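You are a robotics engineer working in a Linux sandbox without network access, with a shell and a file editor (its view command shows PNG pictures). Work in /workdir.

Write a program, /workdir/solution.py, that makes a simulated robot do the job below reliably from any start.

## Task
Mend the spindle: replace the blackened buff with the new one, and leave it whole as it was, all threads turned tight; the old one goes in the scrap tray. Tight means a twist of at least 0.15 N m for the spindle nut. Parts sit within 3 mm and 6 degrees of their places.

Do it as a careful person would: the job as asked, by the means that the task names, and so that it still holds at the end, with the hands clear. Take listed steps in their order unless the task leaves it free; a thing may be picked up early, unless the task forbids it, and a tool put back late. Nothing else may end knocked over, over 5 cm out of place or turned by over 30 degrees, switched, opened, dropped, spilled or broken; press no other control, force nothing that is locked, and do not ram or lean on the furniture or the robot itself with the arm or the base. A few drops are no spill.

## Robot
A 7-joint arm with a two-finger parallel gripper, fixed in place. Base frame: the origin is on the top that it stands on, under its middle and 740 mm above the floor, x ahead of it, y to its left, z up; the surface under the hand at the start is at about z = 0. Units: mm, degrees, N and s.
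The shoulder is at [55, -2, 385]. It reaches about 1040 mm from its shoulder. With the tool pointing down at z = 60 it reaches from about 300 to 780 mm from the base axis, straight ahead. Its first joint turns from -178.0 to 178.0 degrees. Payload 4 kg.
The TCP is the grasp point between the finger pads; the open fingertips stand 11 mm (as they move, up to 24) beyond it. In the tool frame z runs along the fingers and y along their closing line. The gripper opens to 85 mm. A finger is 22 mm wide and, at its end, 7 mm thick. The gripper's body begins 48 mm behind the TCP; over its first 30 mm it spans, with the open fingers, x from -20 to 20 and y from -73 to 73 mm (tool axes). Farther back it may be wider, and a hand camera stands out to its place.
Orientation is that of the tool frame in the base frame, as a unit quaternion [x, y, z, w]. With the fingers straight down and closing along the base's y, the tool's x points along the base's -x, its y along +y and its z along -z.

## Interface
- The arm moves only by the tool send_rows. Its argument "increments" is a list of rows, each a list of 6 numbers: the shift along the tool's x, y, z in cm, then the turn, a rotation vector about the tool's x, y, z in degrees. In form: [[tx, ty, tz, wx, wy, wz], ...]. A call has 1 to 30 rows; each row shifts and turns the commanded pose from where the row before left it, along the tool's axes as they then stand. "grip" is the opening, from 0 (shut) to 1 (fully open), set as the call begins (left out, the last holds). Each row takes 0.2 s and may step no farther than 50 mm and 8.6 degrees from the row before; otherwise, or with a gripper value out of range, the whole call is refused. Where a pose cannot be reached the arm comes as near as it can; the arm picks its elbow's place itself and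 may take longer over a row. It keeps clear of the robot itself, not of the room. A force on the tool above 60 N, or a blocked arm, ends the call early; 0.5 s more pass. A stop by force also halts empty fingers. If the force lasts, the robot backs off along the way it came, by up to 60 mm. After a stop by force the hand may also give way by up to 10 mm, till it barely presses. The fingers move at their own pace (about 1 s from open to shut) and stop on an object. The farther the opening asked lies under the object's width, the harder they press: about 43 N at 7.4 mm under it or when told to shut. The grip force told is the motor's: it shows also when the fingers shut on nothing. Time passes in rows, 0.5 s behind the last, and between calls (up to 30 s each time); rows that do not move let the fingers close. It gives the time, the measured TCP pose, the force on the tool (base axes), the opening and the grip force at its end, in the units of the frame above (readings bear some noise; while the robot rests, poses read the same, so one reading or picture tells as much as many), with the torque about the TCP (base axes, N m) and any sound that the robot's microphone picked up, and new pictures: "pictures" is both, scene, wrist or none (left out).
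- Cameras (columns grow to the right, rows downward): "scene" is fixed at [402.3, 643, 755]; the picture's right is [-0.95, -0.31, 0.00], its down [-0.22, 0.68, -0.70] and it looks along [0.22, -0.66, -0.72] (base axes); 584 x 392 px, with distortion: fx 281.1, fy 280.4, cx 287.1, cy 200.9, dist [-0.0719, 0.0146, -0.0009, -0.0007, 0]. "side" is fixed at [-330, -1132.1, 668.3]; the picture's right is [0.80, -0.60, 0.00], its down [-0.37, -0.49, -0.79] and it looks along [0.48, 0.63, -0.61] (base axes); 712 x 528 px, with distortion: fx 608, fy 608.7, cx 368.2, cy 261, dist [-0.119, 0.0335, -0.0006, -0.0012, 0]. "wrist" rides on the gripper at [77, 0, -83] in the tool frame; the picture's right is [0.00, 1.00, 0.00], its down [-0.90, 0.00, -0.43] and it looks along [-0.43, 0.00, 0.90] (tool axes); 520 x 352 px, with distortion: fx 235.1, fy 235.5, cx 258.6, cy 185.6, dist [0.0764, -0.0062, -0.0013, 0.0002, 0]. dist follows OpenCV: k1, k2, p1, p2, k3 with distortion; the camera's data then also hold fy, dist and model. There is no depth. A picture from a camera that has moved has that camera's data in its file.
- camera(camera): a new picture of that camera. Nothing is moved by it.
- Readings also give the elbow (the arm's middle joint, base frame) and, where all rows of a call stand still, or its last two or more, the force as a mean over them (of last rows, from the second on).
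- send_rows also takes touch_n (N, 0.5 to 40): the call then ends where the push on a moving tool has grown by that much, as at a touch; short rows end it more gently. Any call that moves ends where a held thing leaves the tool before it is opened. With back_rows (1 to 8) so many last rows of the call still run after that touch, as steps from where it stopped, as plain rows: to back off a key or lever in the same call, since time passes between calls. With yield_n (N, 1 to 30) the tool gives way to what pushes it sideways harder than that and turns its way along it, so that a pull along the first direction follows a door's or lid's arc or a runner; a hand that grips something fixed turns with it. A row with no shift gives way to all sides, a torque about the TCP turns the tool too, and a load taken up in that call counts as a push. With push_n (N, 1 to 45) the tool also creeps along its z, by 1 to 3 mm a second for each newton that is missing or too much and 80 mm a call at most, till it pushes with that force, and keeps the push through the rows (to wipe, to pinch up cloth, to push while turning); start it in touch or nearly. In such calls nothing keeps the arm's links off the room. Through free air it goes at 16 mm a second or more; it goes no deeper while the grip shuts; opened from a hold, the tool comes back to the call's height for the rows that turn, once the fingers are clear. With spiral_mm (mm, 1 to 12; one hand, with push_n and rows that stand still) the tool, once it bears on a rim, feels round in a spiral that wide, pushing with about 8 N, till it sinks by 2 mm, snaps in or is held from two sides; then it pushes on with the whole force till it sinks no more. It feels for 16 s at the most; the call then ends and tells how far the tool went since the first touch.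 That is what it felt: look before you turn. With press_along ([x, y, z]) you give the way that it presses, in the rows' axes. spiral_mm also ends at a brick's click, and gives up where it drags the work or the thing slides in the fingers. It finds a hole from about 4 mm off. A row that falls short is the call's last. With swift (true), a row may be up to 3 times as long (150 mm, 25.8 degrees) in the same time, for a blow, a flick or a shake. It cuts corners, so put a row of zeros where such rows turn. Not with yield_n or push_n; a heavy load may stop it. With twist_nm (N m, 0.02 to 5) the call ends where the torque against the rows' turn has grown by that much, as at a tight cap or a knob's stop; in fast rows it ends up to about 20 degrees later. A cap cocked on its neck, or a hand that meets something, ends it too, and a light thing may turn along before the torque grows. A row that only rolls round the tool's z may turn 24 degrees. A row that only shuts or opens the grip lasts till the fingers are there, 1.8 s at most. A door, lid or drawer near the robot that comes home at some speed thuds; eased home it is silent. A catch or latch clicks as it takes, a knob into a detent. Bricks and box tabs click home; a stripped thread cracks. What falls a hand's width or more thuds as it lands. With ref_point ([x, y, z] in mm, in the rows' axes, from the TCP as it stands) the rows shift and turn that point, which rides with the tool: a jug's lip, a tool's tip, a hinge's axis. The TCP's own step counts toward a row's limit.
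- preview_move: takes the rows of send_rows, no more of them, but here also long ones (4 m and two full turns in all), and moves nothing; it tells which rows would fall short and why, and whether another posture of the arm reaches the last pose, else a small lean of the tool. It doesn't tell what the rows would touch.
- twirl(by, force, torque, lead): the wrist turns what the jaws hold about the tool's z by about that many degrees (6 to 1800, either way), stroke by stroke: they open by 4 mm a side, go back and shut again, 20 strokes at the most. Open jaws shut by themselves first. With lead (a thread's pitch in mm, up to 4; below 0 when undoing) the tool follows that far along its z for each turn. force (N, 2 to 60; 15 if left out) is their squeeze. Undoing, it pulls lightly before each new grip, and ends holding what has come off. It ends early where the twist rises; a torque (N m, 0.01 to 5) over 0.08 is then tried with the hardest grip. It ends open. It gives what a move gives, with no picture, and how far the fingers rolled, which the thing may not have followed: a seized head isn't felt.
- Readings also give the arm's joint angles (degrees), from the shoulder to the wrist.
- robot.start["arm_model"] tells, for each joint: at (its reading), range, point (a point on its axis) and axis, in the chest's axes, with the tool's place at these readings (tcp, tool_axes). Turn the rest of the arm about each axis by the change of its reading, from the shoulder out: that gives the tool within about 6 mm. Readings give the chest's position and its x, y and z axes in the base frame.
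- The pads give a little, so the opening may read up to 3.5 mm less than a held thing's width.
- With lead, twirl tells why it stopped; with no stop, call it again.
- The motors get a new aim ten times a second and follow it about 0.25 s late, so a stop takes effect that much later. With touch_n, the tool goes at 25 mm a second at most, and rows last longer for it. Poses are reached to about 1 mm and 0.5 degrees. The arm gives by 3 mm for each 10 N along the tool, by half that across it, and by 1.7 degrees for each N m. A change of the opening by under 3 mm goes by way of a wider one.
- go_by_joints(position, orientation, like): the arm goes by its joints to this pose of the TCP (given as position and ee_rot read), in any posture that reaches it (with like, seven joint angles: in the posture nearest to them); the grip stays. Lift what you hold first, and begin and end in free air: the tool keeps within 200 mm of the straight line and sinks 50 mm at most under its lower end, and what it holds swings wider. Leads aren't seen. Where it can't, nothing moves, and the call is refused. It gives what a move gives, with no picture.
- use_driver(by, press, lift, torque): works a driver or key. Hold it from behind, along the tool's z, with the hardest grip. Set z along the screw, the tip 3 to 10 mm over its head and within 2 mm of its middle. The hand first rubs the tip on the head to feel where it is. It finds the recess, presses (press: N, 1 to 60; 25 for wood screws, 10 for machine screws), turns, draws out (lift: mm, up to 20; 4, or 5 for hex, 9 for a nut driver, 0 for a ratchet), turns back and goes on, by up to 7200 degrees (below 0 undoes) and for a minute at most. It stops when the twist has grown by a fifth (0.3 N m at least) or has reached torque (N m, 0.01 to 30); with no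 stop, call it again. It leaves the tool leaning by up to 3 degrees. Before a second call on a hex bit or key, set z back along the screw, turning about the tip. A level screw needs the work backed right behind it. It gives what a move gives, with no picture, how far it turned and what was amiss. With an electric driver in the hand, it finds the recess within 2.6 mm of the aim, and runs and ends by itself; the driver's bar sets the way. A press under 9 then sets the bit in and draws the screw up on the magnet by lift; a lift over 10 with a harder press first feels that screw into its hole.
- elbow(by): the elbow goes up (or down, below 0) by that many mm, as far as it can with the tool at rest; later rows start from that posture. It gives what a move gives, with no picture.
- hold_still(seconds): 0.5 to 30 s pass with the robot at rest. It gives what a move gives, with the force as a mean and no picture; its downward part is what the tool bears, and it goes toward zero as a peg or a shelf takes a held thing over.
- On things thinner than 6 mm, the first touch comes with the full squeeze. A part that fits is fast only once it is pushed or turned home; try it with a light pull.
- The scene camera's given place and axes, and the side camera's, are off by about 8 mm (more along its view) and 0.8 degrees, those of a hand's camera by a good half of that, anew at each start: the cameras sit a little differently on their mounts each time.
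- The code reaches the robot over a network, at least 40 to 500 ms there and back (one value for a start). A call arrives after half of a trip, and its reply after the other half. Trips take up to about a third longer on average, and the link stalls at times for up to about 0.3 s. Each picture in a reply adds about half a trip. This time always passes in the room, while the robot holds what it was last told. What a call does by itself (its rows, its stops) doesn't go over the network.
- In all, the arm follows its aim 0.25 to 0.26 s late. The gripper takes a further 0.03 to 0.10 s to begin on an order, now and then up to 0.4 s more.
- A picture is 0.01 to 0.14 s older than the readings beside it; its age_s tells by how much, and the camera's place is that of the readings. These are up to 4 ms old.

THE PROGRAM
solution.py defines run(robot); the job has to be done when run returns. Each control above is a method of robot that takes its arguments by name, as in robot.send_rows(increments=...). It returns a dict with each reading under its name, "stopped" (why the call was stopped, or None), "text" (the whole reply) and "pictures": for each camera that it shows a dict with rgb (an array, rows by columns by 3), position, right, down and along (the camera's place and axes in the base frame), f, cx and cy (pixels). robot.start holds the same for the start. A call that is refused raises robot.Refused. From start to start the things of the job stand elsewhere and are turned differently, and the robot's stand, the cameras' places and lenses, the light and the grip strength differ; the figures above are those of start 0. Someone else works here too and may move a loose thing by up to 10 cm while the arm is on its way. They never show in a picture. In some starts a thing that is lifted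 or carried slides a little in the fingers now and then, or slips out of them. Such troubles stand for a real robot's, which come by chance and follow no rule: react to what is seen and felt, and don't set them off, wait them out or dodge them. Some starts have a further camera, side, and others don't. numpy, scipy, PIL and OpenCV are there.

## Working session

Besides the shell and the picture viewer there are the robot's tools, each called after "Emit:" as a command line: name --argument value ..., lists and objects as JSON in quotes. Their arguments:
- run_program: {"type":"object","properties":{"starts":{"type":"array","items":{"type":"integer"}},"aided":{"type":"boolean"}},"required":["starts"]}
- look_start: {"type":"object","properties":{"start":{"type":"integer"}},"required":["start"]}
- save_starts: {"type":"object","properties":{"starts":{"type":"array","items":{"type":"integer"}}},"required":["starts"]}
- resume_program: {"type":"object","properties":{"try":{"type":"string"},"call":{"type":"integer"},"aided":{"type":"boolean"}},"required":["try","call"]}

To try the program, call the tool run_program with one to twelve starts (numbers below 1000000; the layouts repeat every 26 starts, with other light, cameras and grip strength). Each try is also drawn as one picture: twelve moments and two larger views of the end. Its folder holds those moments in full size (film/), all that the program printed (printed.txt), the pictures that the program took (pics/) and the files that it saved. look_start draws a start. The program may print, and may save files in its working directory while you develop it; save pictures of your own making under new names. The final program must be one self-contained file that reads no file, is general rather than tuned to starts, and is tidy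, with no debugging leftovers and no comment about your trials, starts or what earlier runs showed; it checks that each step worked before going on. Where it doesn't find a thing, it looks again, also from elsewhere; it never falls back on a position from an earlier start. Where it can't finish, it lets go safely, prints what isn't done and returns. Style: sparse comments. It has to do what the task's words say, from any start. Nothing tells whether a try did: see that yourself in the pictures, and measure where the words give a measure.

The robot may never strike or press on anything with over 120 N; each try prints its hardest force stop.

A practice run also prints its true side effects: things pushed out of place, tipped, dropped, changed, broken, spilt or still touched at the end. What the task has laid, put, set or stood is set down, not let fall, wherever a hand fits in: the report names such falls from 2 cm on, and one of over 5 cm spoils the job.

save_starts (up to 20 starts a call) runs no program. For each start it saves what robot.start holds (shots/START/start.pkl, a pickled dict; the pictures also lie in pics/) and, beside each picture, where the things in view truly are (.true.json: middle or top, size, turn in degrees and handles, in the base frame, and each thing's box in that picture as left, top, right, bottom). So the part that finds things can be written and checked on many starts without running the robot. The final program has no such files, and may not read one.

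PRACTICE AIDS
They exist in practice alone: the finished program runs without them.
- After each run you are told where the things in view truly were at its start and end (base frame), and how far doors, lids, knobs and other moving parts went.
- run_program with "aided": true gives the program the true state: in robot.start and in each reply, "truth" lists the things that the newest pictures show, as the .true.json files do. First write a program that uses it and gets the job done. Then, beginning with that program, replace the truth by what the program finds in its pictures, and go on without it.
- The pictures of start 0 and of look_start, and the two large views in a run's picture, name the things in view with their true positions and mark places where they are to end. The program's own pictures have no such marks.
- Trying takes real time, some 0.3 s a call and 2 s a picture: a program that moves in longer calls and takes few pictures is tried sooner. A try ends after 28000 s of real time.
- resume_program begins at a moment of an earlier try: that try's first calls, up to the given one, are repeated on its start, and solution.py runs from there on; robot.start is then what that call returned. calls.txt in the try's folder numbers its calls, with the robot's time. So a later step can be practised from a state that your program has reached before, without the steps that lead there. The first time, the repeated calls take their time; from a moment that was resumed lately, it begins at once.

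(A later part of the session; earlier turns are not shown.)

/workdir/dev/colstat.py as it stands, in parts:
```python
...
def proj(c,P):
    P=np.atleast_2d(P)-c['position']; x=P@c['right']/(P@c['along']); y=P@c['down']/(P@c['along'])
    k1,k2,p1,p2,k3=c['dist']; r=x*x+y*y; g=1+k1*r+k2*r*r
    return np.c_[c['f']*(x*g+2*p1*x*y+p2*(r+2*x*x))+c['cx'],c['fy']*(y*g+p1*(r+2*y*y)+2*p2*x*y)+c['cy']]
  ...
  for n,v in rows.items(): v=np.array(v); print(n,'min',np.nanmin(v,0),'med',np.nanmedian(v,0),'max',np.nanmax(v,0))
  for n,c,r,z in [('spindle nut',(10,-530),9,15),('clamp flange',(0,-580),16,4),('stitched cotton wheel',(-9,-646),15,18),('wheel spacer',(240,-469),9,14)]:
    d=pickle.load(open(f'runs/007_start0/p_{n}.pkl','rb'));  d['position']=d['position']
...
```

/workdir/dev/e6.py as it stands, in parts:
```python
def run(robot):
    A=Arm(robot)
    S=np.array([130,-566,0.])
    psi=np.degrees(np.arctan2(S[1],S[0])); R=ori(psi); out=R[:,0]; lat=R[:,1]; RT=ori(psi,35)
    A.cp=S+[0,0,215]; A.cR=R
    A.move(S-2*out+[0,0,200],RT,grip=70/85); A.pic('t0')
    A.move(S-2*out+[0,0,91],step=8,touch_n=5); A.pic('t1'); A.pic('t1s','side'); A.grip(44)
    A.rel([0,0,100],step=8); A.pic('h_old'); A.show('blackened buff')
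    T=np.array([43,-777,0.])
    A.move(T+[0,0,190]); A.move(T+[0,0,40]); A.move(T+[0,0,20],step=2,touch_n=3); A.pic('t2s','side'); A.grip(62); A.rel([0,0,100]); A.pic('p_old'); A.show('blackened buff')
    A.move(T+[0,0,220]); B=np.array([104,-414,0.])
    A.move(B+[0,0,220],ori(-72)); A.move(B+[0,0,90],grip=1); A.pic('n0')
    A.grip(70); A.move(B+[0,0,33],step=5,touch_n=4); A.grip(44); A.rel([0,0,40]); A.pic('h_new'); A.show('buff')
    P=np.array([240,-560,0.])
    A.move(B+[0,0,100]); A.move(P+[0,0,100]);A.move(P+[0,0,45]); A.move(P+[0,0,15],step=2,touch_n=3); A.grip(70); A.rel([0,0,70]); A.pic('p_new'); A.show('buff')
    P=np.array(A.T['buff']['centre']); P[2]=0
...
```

View /tmp/a.png

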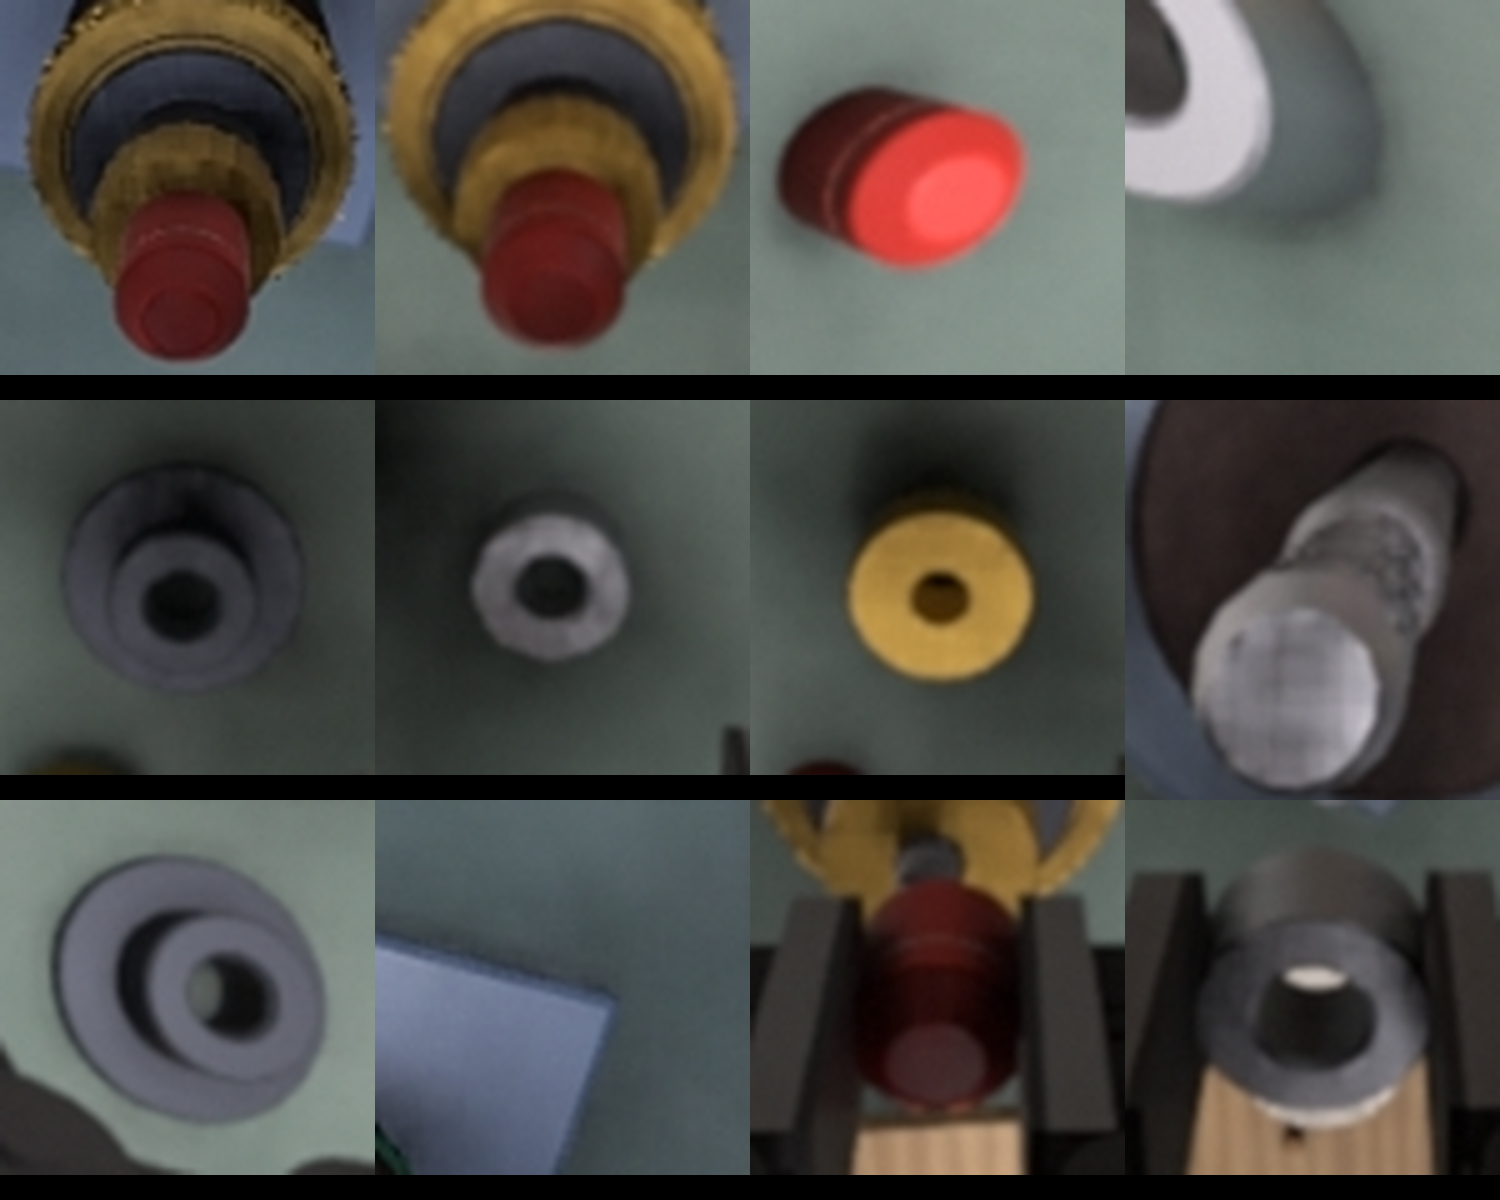

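```bash
mkdir -p /workdir/dev/src && cd /workdir/dev && cat > src/1_vision.py <<'E'
"""Replaces the blackened buff on the polishing spindle. Units: mm, degrees, N, N m."""
from collections import namedtuple

import cv2
import numpy as np
from scipy import ndimage
from scipy.optimize import least_squares
from scipy.spatial.transform import Rotation

UP = np.array([0.0, 0.0, 1.0])

# Colours as log(R/G), log(B/G), taken against the bench's own.
BENCH, WHITE, BLUE, WOOD, YELLOW, RED, GREEN, DARK, UNSEEN = range(9)
TINTS = np.array([(0, 0), (0.15, 0.02), (0.07, 0.15), (0.31, -0.19), (0.33, -0.52), (0.7, 0), (-0.35, -0.1)])

# width: where it is gripped; seat: its underside on the spindle; grip: TCP over its underside;
# face: inner radius, outer radius and height of the ring that shows its colour; rims: (radius, height).
Part = namedtuple("Part", "name width radius height seat grip colours face rims")
CAP = Part("cap", 18, 9, 20, 143, 26.5, (RED,), (0, 8, 16), ((9, 16),))
NUT = Part("nut", 27, 13.5, 15, 127, 25.7, (YELLOW,), (5.5, 12.5, 15), ((13.5, 15), (4, 15)))
FLANGE = Part("flange", 24, 19.5, 12, 114, 29.5, (BLUE,), (7, 18, 6), ((19.5, 3), (12, 12), (5.5, 12)))
COTTON = Part("cotton wheel", 53, 26, 18, 96, 23.8, (YELLOW,), (7, 24, 18), ((26, 18), (5.5, 18)))
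SPACER = Part("spacer", 24, 12, 14, 82, 26.4, (WHITE, BLUE), (6.5, 11, 14), ((12, 14), (5.5, 14)))
OLD_BUFF = Part("blackened buff", 52, 26, 16, 66, 23.0, (DARK,), (7, 24, 16), ((26, 16), (5.5, 16)))
BUFF = OLD_BUFF._replace(name="new buff", colours=(WHITE,))
PLATE_HALF, PLATE_TOP, BOARD_TOP = 60.0, 12.0, 9.0


def flat(p, z=0.0):
    return np.array([p[0], p[1], z], float)


def bearing(p):
    return np.degrees(np.arctan2(p[1], p[0]))


def towards(heading):
    a = np.radians(heading)
    return np.stack([np.cos(a), np.sin(a), np.zeros_like(a)], -1)


def ring(centre, radius, z, n=36):
    return flat(centre, z) + radius * towards(np.arange(n) * 360.0 / n)


def disc(radius):
    n = int(radius)
    return np.hypot(*np.mgrid[-n:n + 1, -n:n + 1]) <= radius


def grid(centre, half, step, z):
    t = np.arange(-half, half + step / 2, step)
    return np.stack(np.broadcast_arrays(centre[0] + t[:, None], centre[1] + t[None], z), -1)


class Shot:
    """A picture, its colour classes and its camera; mount corrects the camera's given pose."""

    def __init__(self, picture, mount=np.zeros(6), bench=None):
        self.picture = picture
        self.set_mount(mount)
        rgb = picture["rgb"].astype(np.float32)
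        self.tone = np.log(cv2.GaussianBlur(rgb, (0, 0), 0.6) + 25)
        log = np.log(cv2.GaussianBlur(rgb, (0, 0), 0.9) + 4)
        light, tint = log[..., 1], log[..., [0, 2]] - log[..., [1]]
        lit = light > 3.6
        if bench is None:
            bench = np.median(tint[lit & (tint[..., 0] <= np.percentile(tint[lit][:, 0], 12))], 0)
        for _ in range(3):
            alike = lit & (np.abs(tint - bench).max(-1) < 0.05)
            if alike.sum() > 3000:
                bench = np.median(tint[alike], 0)
        self.bench = bench
        self.tint = (tint - bench).astype(np.float32)
        self.light = light - (np.median(light[alike]) if alike.any() else 4.5)
        self.colour = np.linalg.norm(self.tint[:, :, None] - TINTS, axis=-1).argmin(-1).astype(np.uint8)
        self.colour[(self.light < -0.85) & np.isin(self.colour, (WHITE, BLUE, WOOD))] = DARK

    def set_mount(self, mount):
        given = np.column_stack([self.picture[k] for k in ("right", "down", "along")])
        self.origin = self.picture["position"] + given @ mount[:3]
        self.axes = given @ Rotation.from_rotvec(mount[3:], degrees=True).as_matrix()

    def project(self, points):
        c = self.picture
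        local = (np.asarray(points, float) - self.origin) @ self.axes
        depth = np.maximum(local[..., 2], 1e-3)
        x, y = np.clip(local[..., 0] / depth, -1.5, 1.5), np.clip(local[..., 1] / depth, -1.5, 1.5)
        k1, k2, p1, p2, k3 = c.get("dist", np.zeros(5))
        r2 = x * x + y * y
        gain = 1 + r2 * (k1 + r2 * (k2 + r2 * k3))
        u = c["f"] * (x * gain + 2 * p1 * x * y + p2 * (r2 + 2 * x * x)) + c["cx"]
        v = c.get("fy", c["f"]) * (y * gain + p1 * (r2 + 2 * y * y) + 2 * p2 * x * y) + c["cy"]
        return np.stack([u, v], -1)

    def on_plane(self, pixels, z):
        c = self.picture
        lens = np.array([[c["f"], 0, c["cx"]], [0, c.get("fy", c["f"]), c["cy"]], [0, 0, 1]])
        xy = cv2.undistortPoints(np.reshape(pixels, (-1, 1, 2)).astype(float), lens, np.array(c.get("dist", np.zeros(5))))
        rays = np.column_stack([xy[:, 0], np.ones(len(xy))]) @ self.axes.T
        return self.origin + rays * ((z - self.origin[2]) / np.minimum(rays[:, 2], -1e-3))[:, None]

    def colour_at(self, points):
        u, v = np.moveaxis(np.rint(self.project(points)).astype(int), -1, 0)
        rows, columns = self.colour.shape
        inside = (u >= 0) & (u < columns) & (v >= 0) & (v < rows)
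        return np.where(inside, self.colour[v.clip(0, rows - 1), u.clip(0, columns - 1)], UNSEEN)

    def share(self, points, *colours):
        return np.isin(self.colour_at(points), colours).mean()

    def edges(self, image, points, tangents, reach):
        """Seeks the edge across each model point: its normal, its place along that, and its strength."""
        pixels = self.project(points)
        normals = (self.project(points + tangents) - pixels)[:, ::-1] * [1, -1]
        normals /= np.linalg.norm(normals, axis=1, keepdims=True) + 1e-9
        steps = np.arange(-reach - 1, reach + 1.1, 0.5)
        u, v = np.moveaxis((pixels[:, None] + steps[:, None] * normals[:, None]).astype(np.float32), -1, 0)
        profile = np.atleast_3d(cv2.remap(image, u, v, cv2.INTER_CUBIC, borderMode=cv2.BORDER_REPLICATE))
        slope = np.linalg.norm(profile[:, 2:] - profile[:, :-2], axis=-1)
        k = (slope[:, 1:-1] * np.exp(-0.5 * (steps[2:-2] / reach) ** 2)).argmax(1) + 1
        before, peak, after = (slope[np.arange(len(k)), k + i] for i in (-1, 0, 1))
        shift = np.clip(0.5 * (after - before) / np.maximum(2 * peak - before - after, 1e-6), -1, 1)
        return normals, (normals * pixels).sum(1) + steps[k + 1] + 0.5 * shift, peak


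def fit_edges(model, x, spread, reaches):
    """Fits x so that the outlines of model(x), each (shot, image, points, tangents, used), lie on edges.

    Returns x and the share of the outlines that found an edge."""
    start = x = np.array(x, float)
    for reach in reaches:
        found = []
        for shot, image, points, tangents, used in model(x):
            normals, places, strength = shot.edges(image, points, tangents, reach)
            found.append((normals, places, np.minimum(strength / 0.05, 1) * used, used))

        def misses(y):
            return np.concatenate([(shot.project(points) * normals).sum(1) - places
                                   for (shot, _, points, _, _), (normals, places, _, _) in zip(model(y), found)])

        weights = np.concatenate([f[2] for f in found])
        x = least_squares(lambda y: np.r_[misses(y) * weights, 0.3 * (y - start) / spread], x,
                          loss="cauchy", f_scale=0.15 * reach + 0.1, max_nfev=12).x
    return x, ((np.abs(misses(x)) < 0.8) & (weights > 0.5)).sum() / max(sum(f[3].sum() for f in found), 1)


def spot_spindle(shot):
    """The likeliest red cap over a yellow wheel over a blue plate, with a score."""
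    count, _, stats, middles = cv2.connectedComponentsWithStats((shot.colour == RED).astype(np.uint8))
    best = (0.0, None)
    for i in range(1, count):
        p = shot.on_plane(middles[i], CAP.seat + 11)[0]
        size = np.sqrt(stats[i, cv2.CC_STAT_AREA]) * np.linalg.norm(p - shot.origin) / shot.picture["f"]
        if 10 < size < 32 and 250 < np.hypot(*p[:2]) < 850:
            wheel = shot.share(ring(p, 23, COTTON.seat + 15), YELLOW, WOOD)
            plate = shot.share(ring(p, 50, PLATE_TOP), BLUE)
            best = max(best, (wheel * plate, flat(p)), key=lambda b: b[0])
    return best


def plate_outline(centre, yaw):
    normals = np.repeat(towards(yaw + np.arange(4) * 90.0), 14, 0)
    tangents = np.cross(UP, normals)
    return flat(centre) + PLATE_HALF * normals + tangents * np.tile(np.linspace(-54, 54, 14), 4)[:, None], normals


def calibrate(shots, centre):
    """Fits the spindle's axis and the hand camera's mount to the outlines of the cap and the plate."""
    def plate_match(yaw):
        points, normals = plate_outline(centre, yaw)
        points = points + PLATE_TOP * UP
        return sum(s.share(points - 7 * normals, BLUE) - s.share(points + 7 * normals, BLUE) for s in shots)

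    def model(x):
        outlines = []
        for shot, (redness, blueness) in zip(shots, channels):
            shot.set_mount(x[3:])
            points, normals = plate_outline(x, x[2])
            near = ((shot.picture["position"] - points) * normals).sum(1) > 0
            points = points + np.where(near, 0, PLATE_TOP)[:, None] * UP
            clear = (shot.colour_at(points - 7 * normals) == BLUE) & (shot.colour_at(points + 7 * normals) == BENCH)
            outlines.append((shot, blueness, points, np.cross(UP, normals), clear))
            normals = towards(np.arange(0, 360, 10.0))
            near = normals @ (shot.picture["position"] - flat(centre)) > 0
            points = flat(x, CAP.seat) + CAP.radius * normals + np.where(near, 0, CAP.rims[0][1])[:, None] * UP
            outlines.append((shot, redness, points, np.cross(UP, normals), np.ones(len(points), bool)))
        return outlines

    channels = [[np.ascontiguousarray(s.tint[..., i]) * gain for i, gain in ((0, 1), (1, 1.5))] for s in shots]
    start = [*centre[:2], max(np.arange(0, 90, 2.0), key=plate_match), 0, 0, 0, 0, 0, 0]
    x, quality = fit_edges(model, start, np.array([20, 20, 10, 4, 4, 4, 0.4, 0.4, 0.4]), (12, 8, 4, 2.5, 2))
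    model(x)
    return flat(x), x[2], x[3:], quality
E
cat > t_cal.py <<'E'
import sys,pickle,glob,json,time,numpy as np
exec(open('/workdir/dev/src/1_vision.py').read())
np.set_printoptions(precision=2,suppress=True,linewidth=170)
if 'start' in sys.argv:
  for n in range(26):
    s=pickle.load(open(f'/workdir/shots/{n}/start.pkl','rb')); T={t['name']:t for t in json.load(open(f'/workdir/shots/{n}/pics/000_side.true.json'))['things']}
    S=flat(T['spindle stand']['centre']); out=[]
    for cam,p in s['pictures'].items():
        sh=Shot(p); sc,P=spot_spindle(sh); out.append(f"{cam} {sc:.2f} {-1 if P is None else np.linalg.norm(P-S):5.0f} {sh.bench}")
    print(n,' | '.join(out))
if 'cal' in sys.argv:
  for d in sorted(glob.glob('/workdir/runs/010*')):
    P=[pickle.load(open(f'{d}/v{i}.pkl','rb')) for i in range(5)]; t=P[0]['truth']['spindle stand']; S=flat(t['centre'])
    t0=time.time(); shots=[Shot(p) for p in P]; sp=[spot_spindle(s) for s in shots]
    c=np.mean([sp[3][1],sp[4][1]],0)
    C,yaw,m,q=calibrate(shots,c)
    print(d[-7:],np.array([s[0] for s in sp]),(c-S)[:2],'->',(C-S)[:2],f"{(yaw-t['yaw']+45)%90-45:.1f}",m,f'{q:.2f} {time.time()-t0:.1f}s')
E
python3 t_cal.py start cal
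```

```text
0 scene 0.00    -1 [-0.13 -0.04] | wrist 0.69     9 [-0.1  -0.06] | side 0.81    14 [-0.11 -0.05]
1 scene 0.00    -1 [-0.21  0.01] | wrist 0.65     4 [-0.2 -0. ] | side 0.83     6 [-0.2  -0.01]
2 scene 0.65     4 [-0.13 -0.04] | wrist 0.73    10 [-0.15 -0.03] | side 0.81     1 [-0.09 -0.06]
3 scene 0.00    -1 [-0.14 -0.03] | wrist 0.53     5 [-0.14 -0.07] | side 0.76     6 [-0.12 -0.05]
4 scene 0.00    -1 [0.   0.02] | wrist 0.00    -1 [-0.15 -0.  ] | side 0.00    -1 [-0.14 -0.01]
5 scene 0.00    -1 [-0.05 -0.13] | wrist 0.67     1 [-0.14 -0.08] | side 0.83     1 [-0.12 -0.08]
6 scene 0.00    -1 [-0.1  -0.08] | wrist 0.64     1 [-0.16 -0.04] | side 0.79     7 [-0.11 -0.08]
7 scene 0.83    24 [-0.15  0.  ] | wrist 0.78     1 [-0.14  0.  ] | side 0.79     8 [-0.17  0.  ]
8 scene 0.72    55 [-0.17 -0.  ] | wrist 0.72     4 [-0.15  0.03] | side 0.81    11 [-0.13 -0.  ]
9 scene 0.69     5 [-0.16  0.02] | wrist 0.00    -1 [-0.18  0.02] | side 0.83    10 [-0.16 -0.02]
10 scene 0.67    60 [-0.14 -0.09] | wrist 0.00    -1 [-0.13 -0.06] | side 0.74    17 [-0.11 -0.08]
11 scene 0.67    14 [-0.14 -0.01] | wrist 0.00    -1 [-0.12 -0.02] | side 0.74    17 [-0.12 -0.03]
12 scene 0.71    15 [-0.09 -0.1 ] | wrist 0.00    -1 [-0.1  -0.08] | side 0.76     1 [-0.1  -0.08]
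13 scene 0.67    18 [-0.08 -0.07] | wrist 0.63    10 [-0.11 -0.07] | side 0.83     2 [-0.08 -0.08]
14 scene 0.40    13 [ 0.05 -0.05] | wrist 0.00    -1 [-0.12 -0.06] | side 0.00    -1 [-0.07 -0.08]
15 scene 0.81    15 [-0.1 -0.1] | wrist 0.74     5 [-0.08 -0.11] | side 0.81     5 [-0.07 -0.1 ]
16 scene 0.67    17 [-0.13 -0.03] | wrist 0.00    -1 [-0.12 -0.06] | side 0.79     8 [-0.09 -0.09]
17 scene 0.69     7 [-0.13 -0.07] | wrist 0.00    -1 [-0.12 -0.08] | side 0.76     9 [-0.14 -0.07]
18 scene 0.81    24 [-0.18 -0.01] | wrist 0.81     4 [-0.12 -0.04] | side 0.81     9 [-0.16 -0.02]
19 scene 0.65     3 [-0.13 -0.06] | wrist 0.62    26 [-0.13 -0.07] | side 0.83     3 [-0.13 -0.06]
20 scene 0.67    13 [-0.1  -0.07] | wrist 0.00    -1 [-0.15 -0.04] | side 0.81     1 [-0.15 -0.05]
21 scene 0.58    76 [-0.17 -0.03] | wrist 0.81     9 [-0.12 -0.07] | side 0.81    11 [-0.16 -0.01]
22 scene 0.00    -1 [-0.19 -0.04] | wrist 0.00    -1 [-0.13 -0.05] | side 0.81     5 [-0.13 -0.05]
23 scene 0.00    -1 [-0.11 -0.05] | wrist 0.74     5 [-0.12 -0.07] | side 0.81     6 [-0.16 -0.03]
24 scene 0.67    12 [-0.1  -0.05] | wrist 0.01    67 [-0.15 -0.03] | side 0.83     5 [-0.15 -0.03]
25 scene 0.00    -1 [-0.15 -0.03] | wrist 0.67     8 [-0.11 -0.04] | side 0.76    14 [-0.14 -0.02]
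_start0 [1.   0.78 0.6  0.58 0.56] [ 1.26 -0.48] -> [ 0.08 -0.13] 0.2 [5.48 4.59 3.82 0.28 0.17 0.04] 0.61 1.8s
_start1 [1.   0.81 0.62 0.6  0.58] [-0.81  0.19] -> [-1.41 -0.01] -0.1 [-3.35  2.25 -3.88 -0.09  0.2   0.69] 0.58 1.7s
start11 [1.   0.78 0.6  0.58 0.54] [-0.67 -0.85] -> [-0.29 -0.89] -0.1 [-2.5   1.76  7.22  0.06  0.24  0.3 ] 0.67 1.7s
start13 [1.   0.81 0.58 0.58 0.58] [-0.15 -0.03] -> [0.6  0.62] 0.3 [-6.84  3.18  3.47  0.33 -0.14  0.35] 0.69 1.6s
start14 [1.   0.78 0.62 0.56 0.56] [0.41 1.06] -> [0.06 1.  ] 0.4 [ 0.55 -1.74 -1.2   0.2   0.19  0.02] 0.69 1.6s
start18 [1.   0.78 0.62 0.58 0.56] [ 0.13 -0.3 ] -> [ 0.9  -0.24] -0.6 [ 1.81 -2.74  1.7  -0.12 -0.06  0.53] 0.61 1.6s
start20 [1.   0.75 0.56 0.58 0.58] [-1.08  0.53] -> [-0.85  0.14] 0.4 [-1.75 -3.09  3.43 -0.01  0.13 -0.15] 0.66 1.7s
start21 [1.   0.78 0.64 0.58 0.58] [ 0.48 -0.73] -> [0.57 0.18] 0.5 [-5.84 -4.34 -4.15  0.17  0.25 -0.16] 0.74 1.6s
start24 [1.   0.78 0.62 0.58 0.54] [ 0.17 -0.64] -> [ 0.58 -0.48] -0.2 [ 0.97 -1.45  5.13  0.04 -0.05  0.1 ] 0.56 1.6s
start25 [1.   0.81 0.62 0.58 0.56] [ 0.69 -0.52] -> [-0.15 -0.82] 0.2 [ 5.55 -0.28  1.64 -0.21  0.09  0.02] 0.67 1.8s
_start5 [1.   0.78 0.65 0.58 0.56] [-0.43  0.37] -> [-0.55  0.55] -0.3 [-0.18 -1.29  1.58 -0.23 -0.42  0.13] 0.63 1.4s
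_start8 [1.   0.81 0.62 0.62 0.6 ] [ 0.46 -0.01] -> [-0.22 -0.15] -0.7 [ 4.67  0.21 -6.69  0.27  0.15  0.2 ] 0.65 1.6s
```

```bash
cd /workdir/dev && cat > t_cal2.py <<'E'
import sys,pickle,glob,json,time,numpy as np
exec(open('/workdir/dev/src/1_vision.py').read())
np.set_printoptions(precision=2,suppress=True,linewidth=170)
ims=[]
for d in ['/workdir/runs/010_start1','/workdir/runs/010_start8']:
    P=[pickle.load(open(f'{d}/v{i}.pkl','rb')) for i in range(5)]
    shots=[Shot(p) for p in P]; c=np.mean([spot_spindle(s)[1] for s in shots[3:]],0)
    keep={}
    fe=fit_edges
    def spy(model,*a):
        keep['m']=model; r=fe(model,*a); keep['x']=r[0]; return r
    fit_edges=spy; C,yaw,m,q=calibrate(shots,c); fit_edges=fe
    out=keep['m'](keep['x'])
    for i,s in enumerate(shots):
        uv=s.project(flat(C,60)); o=(uv-[80,80]).astype(int).clip(0); K=4
        im=cv2.resize(s.picture['rgb'][o[1]:o[1]+170,o[0]:o[0]+160],None,fx=K,fy=K,interpolation=cv2.INTER_CUBIC)
        for sh,img,p,t,u in out[2*i:2*i+2]:
            n,pl,st=sh.edges(img,p,t,2); px=sh.project(p); r=pl-(px*n).sum(1)
            print(i,np.round(r[u][::3],1))
            for a,b,uu in zip(px,px+n*r[:,None],u):
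                if uu:
                    cv2.circle(im,tuple(((a-o+.5)*K).astype(int)),1,(255,255,255),-1); cv2.circle(im,tuple(((b-o+.5)*K).astype(int)),1,(255,0,255),-1)
        if i in (1,2,3): ims.append(cv2.resize(im,(560,595)))
cv2.imwrite('/tmp/a.png',np.vstack([np.hstack(ims[:3]),np.hstack(ims[3:])])[...,::-1])
E
python3 t_cal2.py
```

```text
0 [-0.4 -0.2 -0.3 -0.2 -0.  -0.4  0.  -0.4 -0.  -0.5 -0.9 -0.7 -0.9 -0.8 -1.  -1.  -0.6 -1.  -0.7]
0 [1.9 2.  2.2 1.9 1.9 1.4 1.4 1.  1.  1.1 1.3 1.3]
1 [-1.4 -1.4 -1.5 -1.1 -0.9  0.5  0.1 -0.3 -0.5 -0.5  0.1 -0.4  0.5  0.4 -0.6 -0.9 -1.1 -1.  -0.7]
1 [1.7 1.5 1.3 1.2 1.  1.2 1.  1.5 1.  1.5 1.5 1.5]
2 [ 0.  -0.   0.1  0.5 -0.   0.4 -0.7 -1.  -0.2 -0.  -0.5  0.3 -0.4  0.4]
2 [ 2.   0.9 -0.4 -0.   0.5  0.4  0.3 -0.1  0.1  1.5  1.3  2.5]
3 [ 0.3  0.5 -0.5  0.4  0.3  0.  -0.1 -0.5 -0.6  0.3 -0.6 -1.  -0.3 -0.4]
3 [ 1.9  2.5  0.   0.5  1.5  1.5  0.6 -0.   0.5  0.5  0.6  1.5]
4 [-1.  -0.4 -0.1 -0.6  0.  -0.2 -0.1 -0.1 -0.2  0.1 -0.   0.3  0.5  0.5]
4 [ 1.  -0.1  0.1  0.4  1.4  2.   2.   2.4  1.5  1.5  2.   1.5]
0 [ 0.2  0.  -0.   0.  -0.1 -0.7 -0.7 -0.8 -0.5 -0.5 -1.  -0.9 -1.  -0.8 -0.1 -0.1 -0.2 -0.3 -0.1]
0 [0.6 1.1 1.  1.4 1.1 1.3 1.  1.  0.9 1.  0.9 1.1]
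1 [ 0.3 -0.  -0.1 -0.1  0.  -0.2 -0.1 -0.1 -0.1 -0.8 -1.  -1.1 -1.1 -1.1 -0.6 -0.9 -0.9 -0.7 -0.5]
1 [0.4 1.  1.  1.5 1.5 0.7 1.5 1.5 1.1 1.  0.6 0.5]
2 [-0.2 -0.6 -0.2 -0.4 -0.3 -0.4  0.1  0.1  0.3  0.4  0.3 -0.2 -0.4 -0.3 -0.1]
2 [ 0.3 -0.3  0.4 -0.   0.5  0.9  1.3  2.   1.5 -0.3 -0.4 -0. ]
3 [-0.5 -0.4 -0.7 -0.5 -0.4 -0.4  0.1 -0.  -0.1 -0.1 -0.2  0.3  0.2  0.1  0.1  0.2]
3 [ 0.5  0.2 -0.1 -0.1  0.1  0.6  1.4  1.7  2.2  2.  -0.7  0.1]
4 [-0.6 -0.5 -0.5 -0.1  0.  -0.1  0.   0.1  0.  -0.1 -0.   0.   0.1  0.2]
4 [1.3 1.8 1.  1.5 0.3 1.2 1.2 1.4 0.8 1.3 0.8 1.1]
```

View /tmp/a.png

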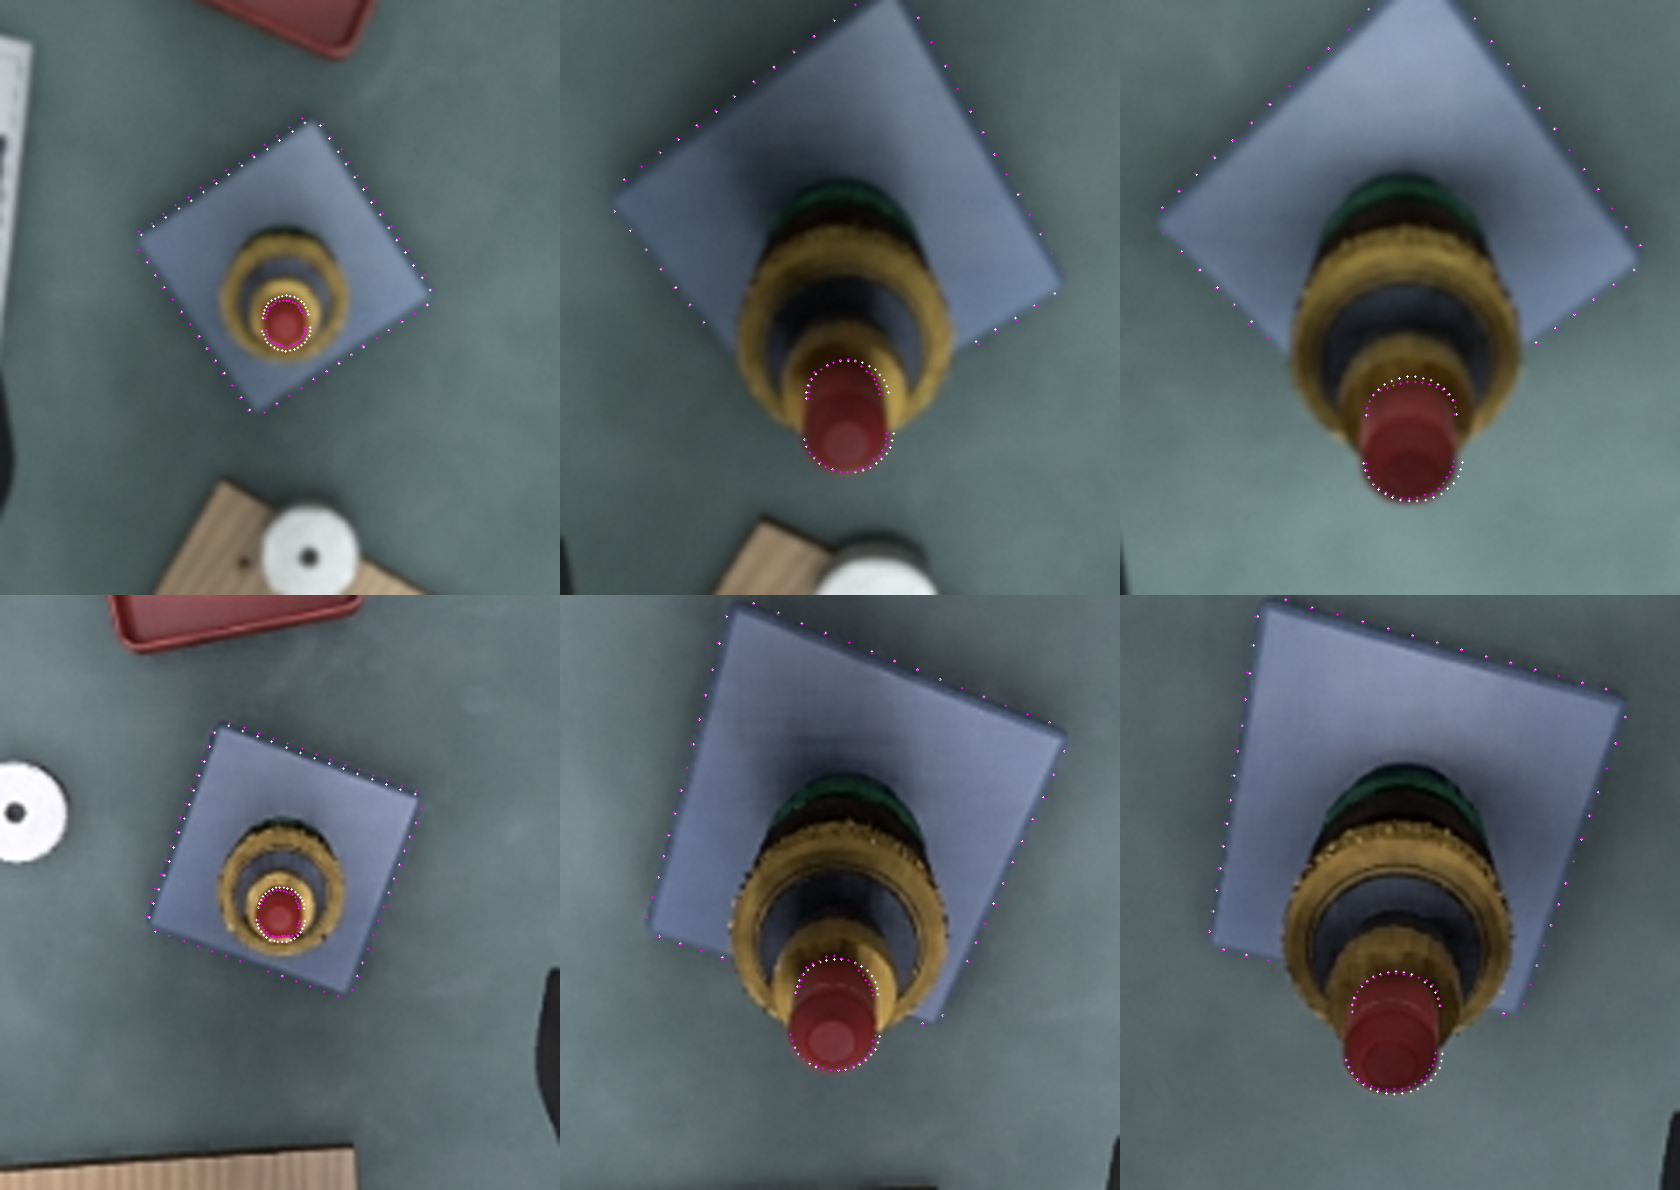

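```bash
cd /workdir/dev && python3 - <<'E'
s=open('src/1_vision.py').read()
s=s.replace("""        self.tone = np.log(cv2.GaussianBlur(rgb, (0, 0), 0.6) + 25)
""","""        self.tone = cv2.GaussianBlur(rgb, (0, 0), 0.6) / 100
""")
s=s.replace("shot.set_mount(x[3:])","shot.set_mount(x[4:])").replace("CAP.radius * normals + np.where(near, 0, CAP.rims","x[3] * normals + np.where(near, 0, CAP.rims")
s=s.replace("""    channels = [[np.ascontiguousarray(s.tint[..., i]) * gain for i, gain in ((0, 1), (1, 1.5))] for s in shots]
""","""    channels = [(s.tone @ np.float32([1, -1.2, 0]), s.tone @ np.float32([0, -2 * np.exp(s.bench[1]), 2])) for s in shots]
""")
s=s.replace("key=plate_match), 0, 0, 0, 0, 0, 0]","key=plate_match), CAP.radius, 0, 0, 0, 0, 0, 0]").replace("[20, 20, 10, 4, 4, 4, 0.4","[20, 20, 10, 0.3, 4, 4, 4, 0.4").replace("return flat(x), x[2], x[3:], quality","print('r',x[3].round(2),end=' ')\n    return flat(x), x[2], x[4:], quality")
open('src/1_vision.py','w').write(s)
E
python3 t_cal.py cal; python3 t_cal2.py
```

```text
r 8.63 _start0 [1.   0.78 0.6  0.58 0.56] [ 1.26 -0.48] -> [ 0.38 -0.24] 0.1 [ 5.45  2.77  2.74 -0.03  0.14  0.15] 0.97 1.5s
r 8.53 _start1 [1.   0.81 0.62 0.6  0.58] [-0.81  0.19] -> [-1.23 -0.15] 0.2 [-2.14  0.89 -6.3  -0.36  0.07  0.41] 0.97 1.9s
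r 8.76 start11 [1.   0.78 0.6  0.58 0.54] [-0.67 -0.85] -> [-0.5  -0.52] -0.0 [-2.13  1.28  5.02 -0.17  0.21  0.21] 0.97 1.3s
r 8.8 start13 [1.   0.81 0.58 0.58 0.58] [-0.15 -0.03] -> [0.52 0.6 ] 0.4 [-6.1   2.1   1.26  0.08 -0.26  0.27] 0.98 1.5s
r 8.73 start14 [1.   0.78 0.62 0.56 0.56] [0.41 1.06] -> [0.14 1.01] 0.4 [ 1.54 -2.56 -3.45 -0.02  0.04 -0.07] 0.93 1.4s
r 8.74 start18 [1.   0.78 0.62 0.58 0.56] [ 0.13 -0.3 ] -> [ 0.63 -0.45] -0.3 [ 2.28 -3.93 -0.1  -0.44 -0.11  0.28] 0.92 1.4s
r 8.78 start20 [1.   0.75 0.56 0.58 0.58] [-1.08  0.53] -> [-0.93  0.18] 0.4 [-1.78 -3.27  0.56 -0.18  0.17 -0.22] 0.96 1.2s
r 8.88 start21 [1.   0.78 0.64 0.58 0.58] [ 0.48 -0.73] -> [ 0.59 -0.25] 0.5 [-5.44 -5.26 -5.96 -0.07  0.22 -0.17] 0.94 1.5s
r 8.63 start24 [1.   0.78 0.62 0.58 0.54] [ 0.17 -0.64] -> [ 0.41 -0.52] -0.1 [-0.13 -2.79  3.3  -0.28  0.16  0.01] 0.95 1.2s
r 8.74 start25 [1.   0.81 0.62 0.58 0.56] [ 0.69 -0.52] -> [-0.14 -0.76] 0.2 [ 6.33 -1.16 -0.4  -0.46 -0.01 -0.1 ] 0.97 1.5s
r 8.63 _start5 [1.   0.78 0.65 0.58 0.56] [-0.43  0.37] -> [-0.59  0.61] -0.4 [ 1.04 -2.2  -1.25 -0.45 -0.6   0.04] 0.97 2.0s
r 8.8 _start8 [1.   0.81 0.62 0.62 0.6 ] [ 0.46 -0.01] -> [-0.09  0.06] -0.5 [ 5.18 -0.96 -8.42 -0.02  0.1  -0.05] 0.97 1.5s
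r 8.53 0 [-0.1 -0.5 -0.1 -0.6 -0.4 -0.3  0.1 -0.2 -0.   0.2 -0.   0.3  0.1 -0.3  0.4 -0.5  0.  -0.   0.1]
0 [0.2 0.4 0.1 0.1 0.4 0.5 0.1 0.5 0.9 0.5 0.5 0. ]
1 [ 0.5  0.3 -0.  -0.4  0.4  0.1  0.1  0.5  0.5 -0.1  0.  -0.1  0.1 -0.   0.1 -0.1  0.2  0.   0.3]
1 [0.9 0.6 1.  1.  0.3 0.5 0.9 0.9 0.1 0.4 0.1 0.3]
2 [ 0.3  0.3 -0.1  0.1  0.6 -0.3 -0.   0.2 -0.1 -0.4  0.1  0.   0.1  0. ]
2 [-0.4 -0.2 -0.7 -0.  -0.5 -0.3  0.2 -0.3 -0.5 -0.1 -0.1  0.2]
3 [-0.2  0.5 -0.1 -0.1 -0.2 -0.4  0.5 -0.6 -0.6 -0.1  0.3 -0.5  0.6  0.1]
3 [-0.1 -0.4 -0.1 -0.  -0.4 -0.1  0.2 -0.2  0.  -0.4 -0.4 -0.5]
4 [-0.2 -0.   0.  -0.2  0.2 -0.6  0.5 -0.5 -0.1  0.5  0.2  0.2  0.8  0.4]
4 [ 0.2 -0.3 -0.4 -0.1  0.3  0.4  0.1 -0.1 -0.5 -0.  -0.1 -0. ]
r 8.8 0 [ 0.1  0.2 -0.1  0.2 -0.  -0.1  0.1 -0.   0.1  0.1 -0.4 -0.2 -0.3  0.   0.1 -0.1 -0.2 -0.2  0. ]
0 [-0.5  0.2  0.5  0.6  0.5  0.1  0.1 -0.2 -0.3 -0.5 -0.5 -0.4]
1 [ 0.1 -0.   0.1 -0.1 -0.3  0.1  0.1 -0.1 -0.2 -0.1 -0.1  0.  -0.3 -0.1  0.  -0.   0.1  0. ]
1 [-0.1  0.3  0.8  0.6  0.4  0.5  0.2  0.4  0.3  1.   0.5  0.6]
2 [-0.2 -0.2 -0.2 -0.5 -0.1  0.2  0.7  0.8  0.3  0.3 -0.1  0.2 -0.2 -0.4 -0. ]
2 [-0.1 -0.  -0.3 -0.  -0.   0.3 -0.1 -0.  -0.4 -0.3 -0.4  0.4]
3 [-0.1  0.1 -0.2  0.1 -0.1 -0.2 -0.4  0.   0.1 -0.1 -0.3  0.6  0.3  0.2  0.6  1. ]
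3 [-0.1 -0.1 -0.  -0.1 -0.1 -0.3 -0.  -0.1  0.5  0.  -0.5 -0.2]
4 [-0.4 -0.2 -0.1  0.4  0.3  0.   0.4  0.5 -0.2 -0.1  0.  -0.1 -0.   0. ]
4 [ 0.3  0.4  0.   0.1 -0.1 -0.2 -0.2  0.1  0.1  0.8  0.   0.2]
```

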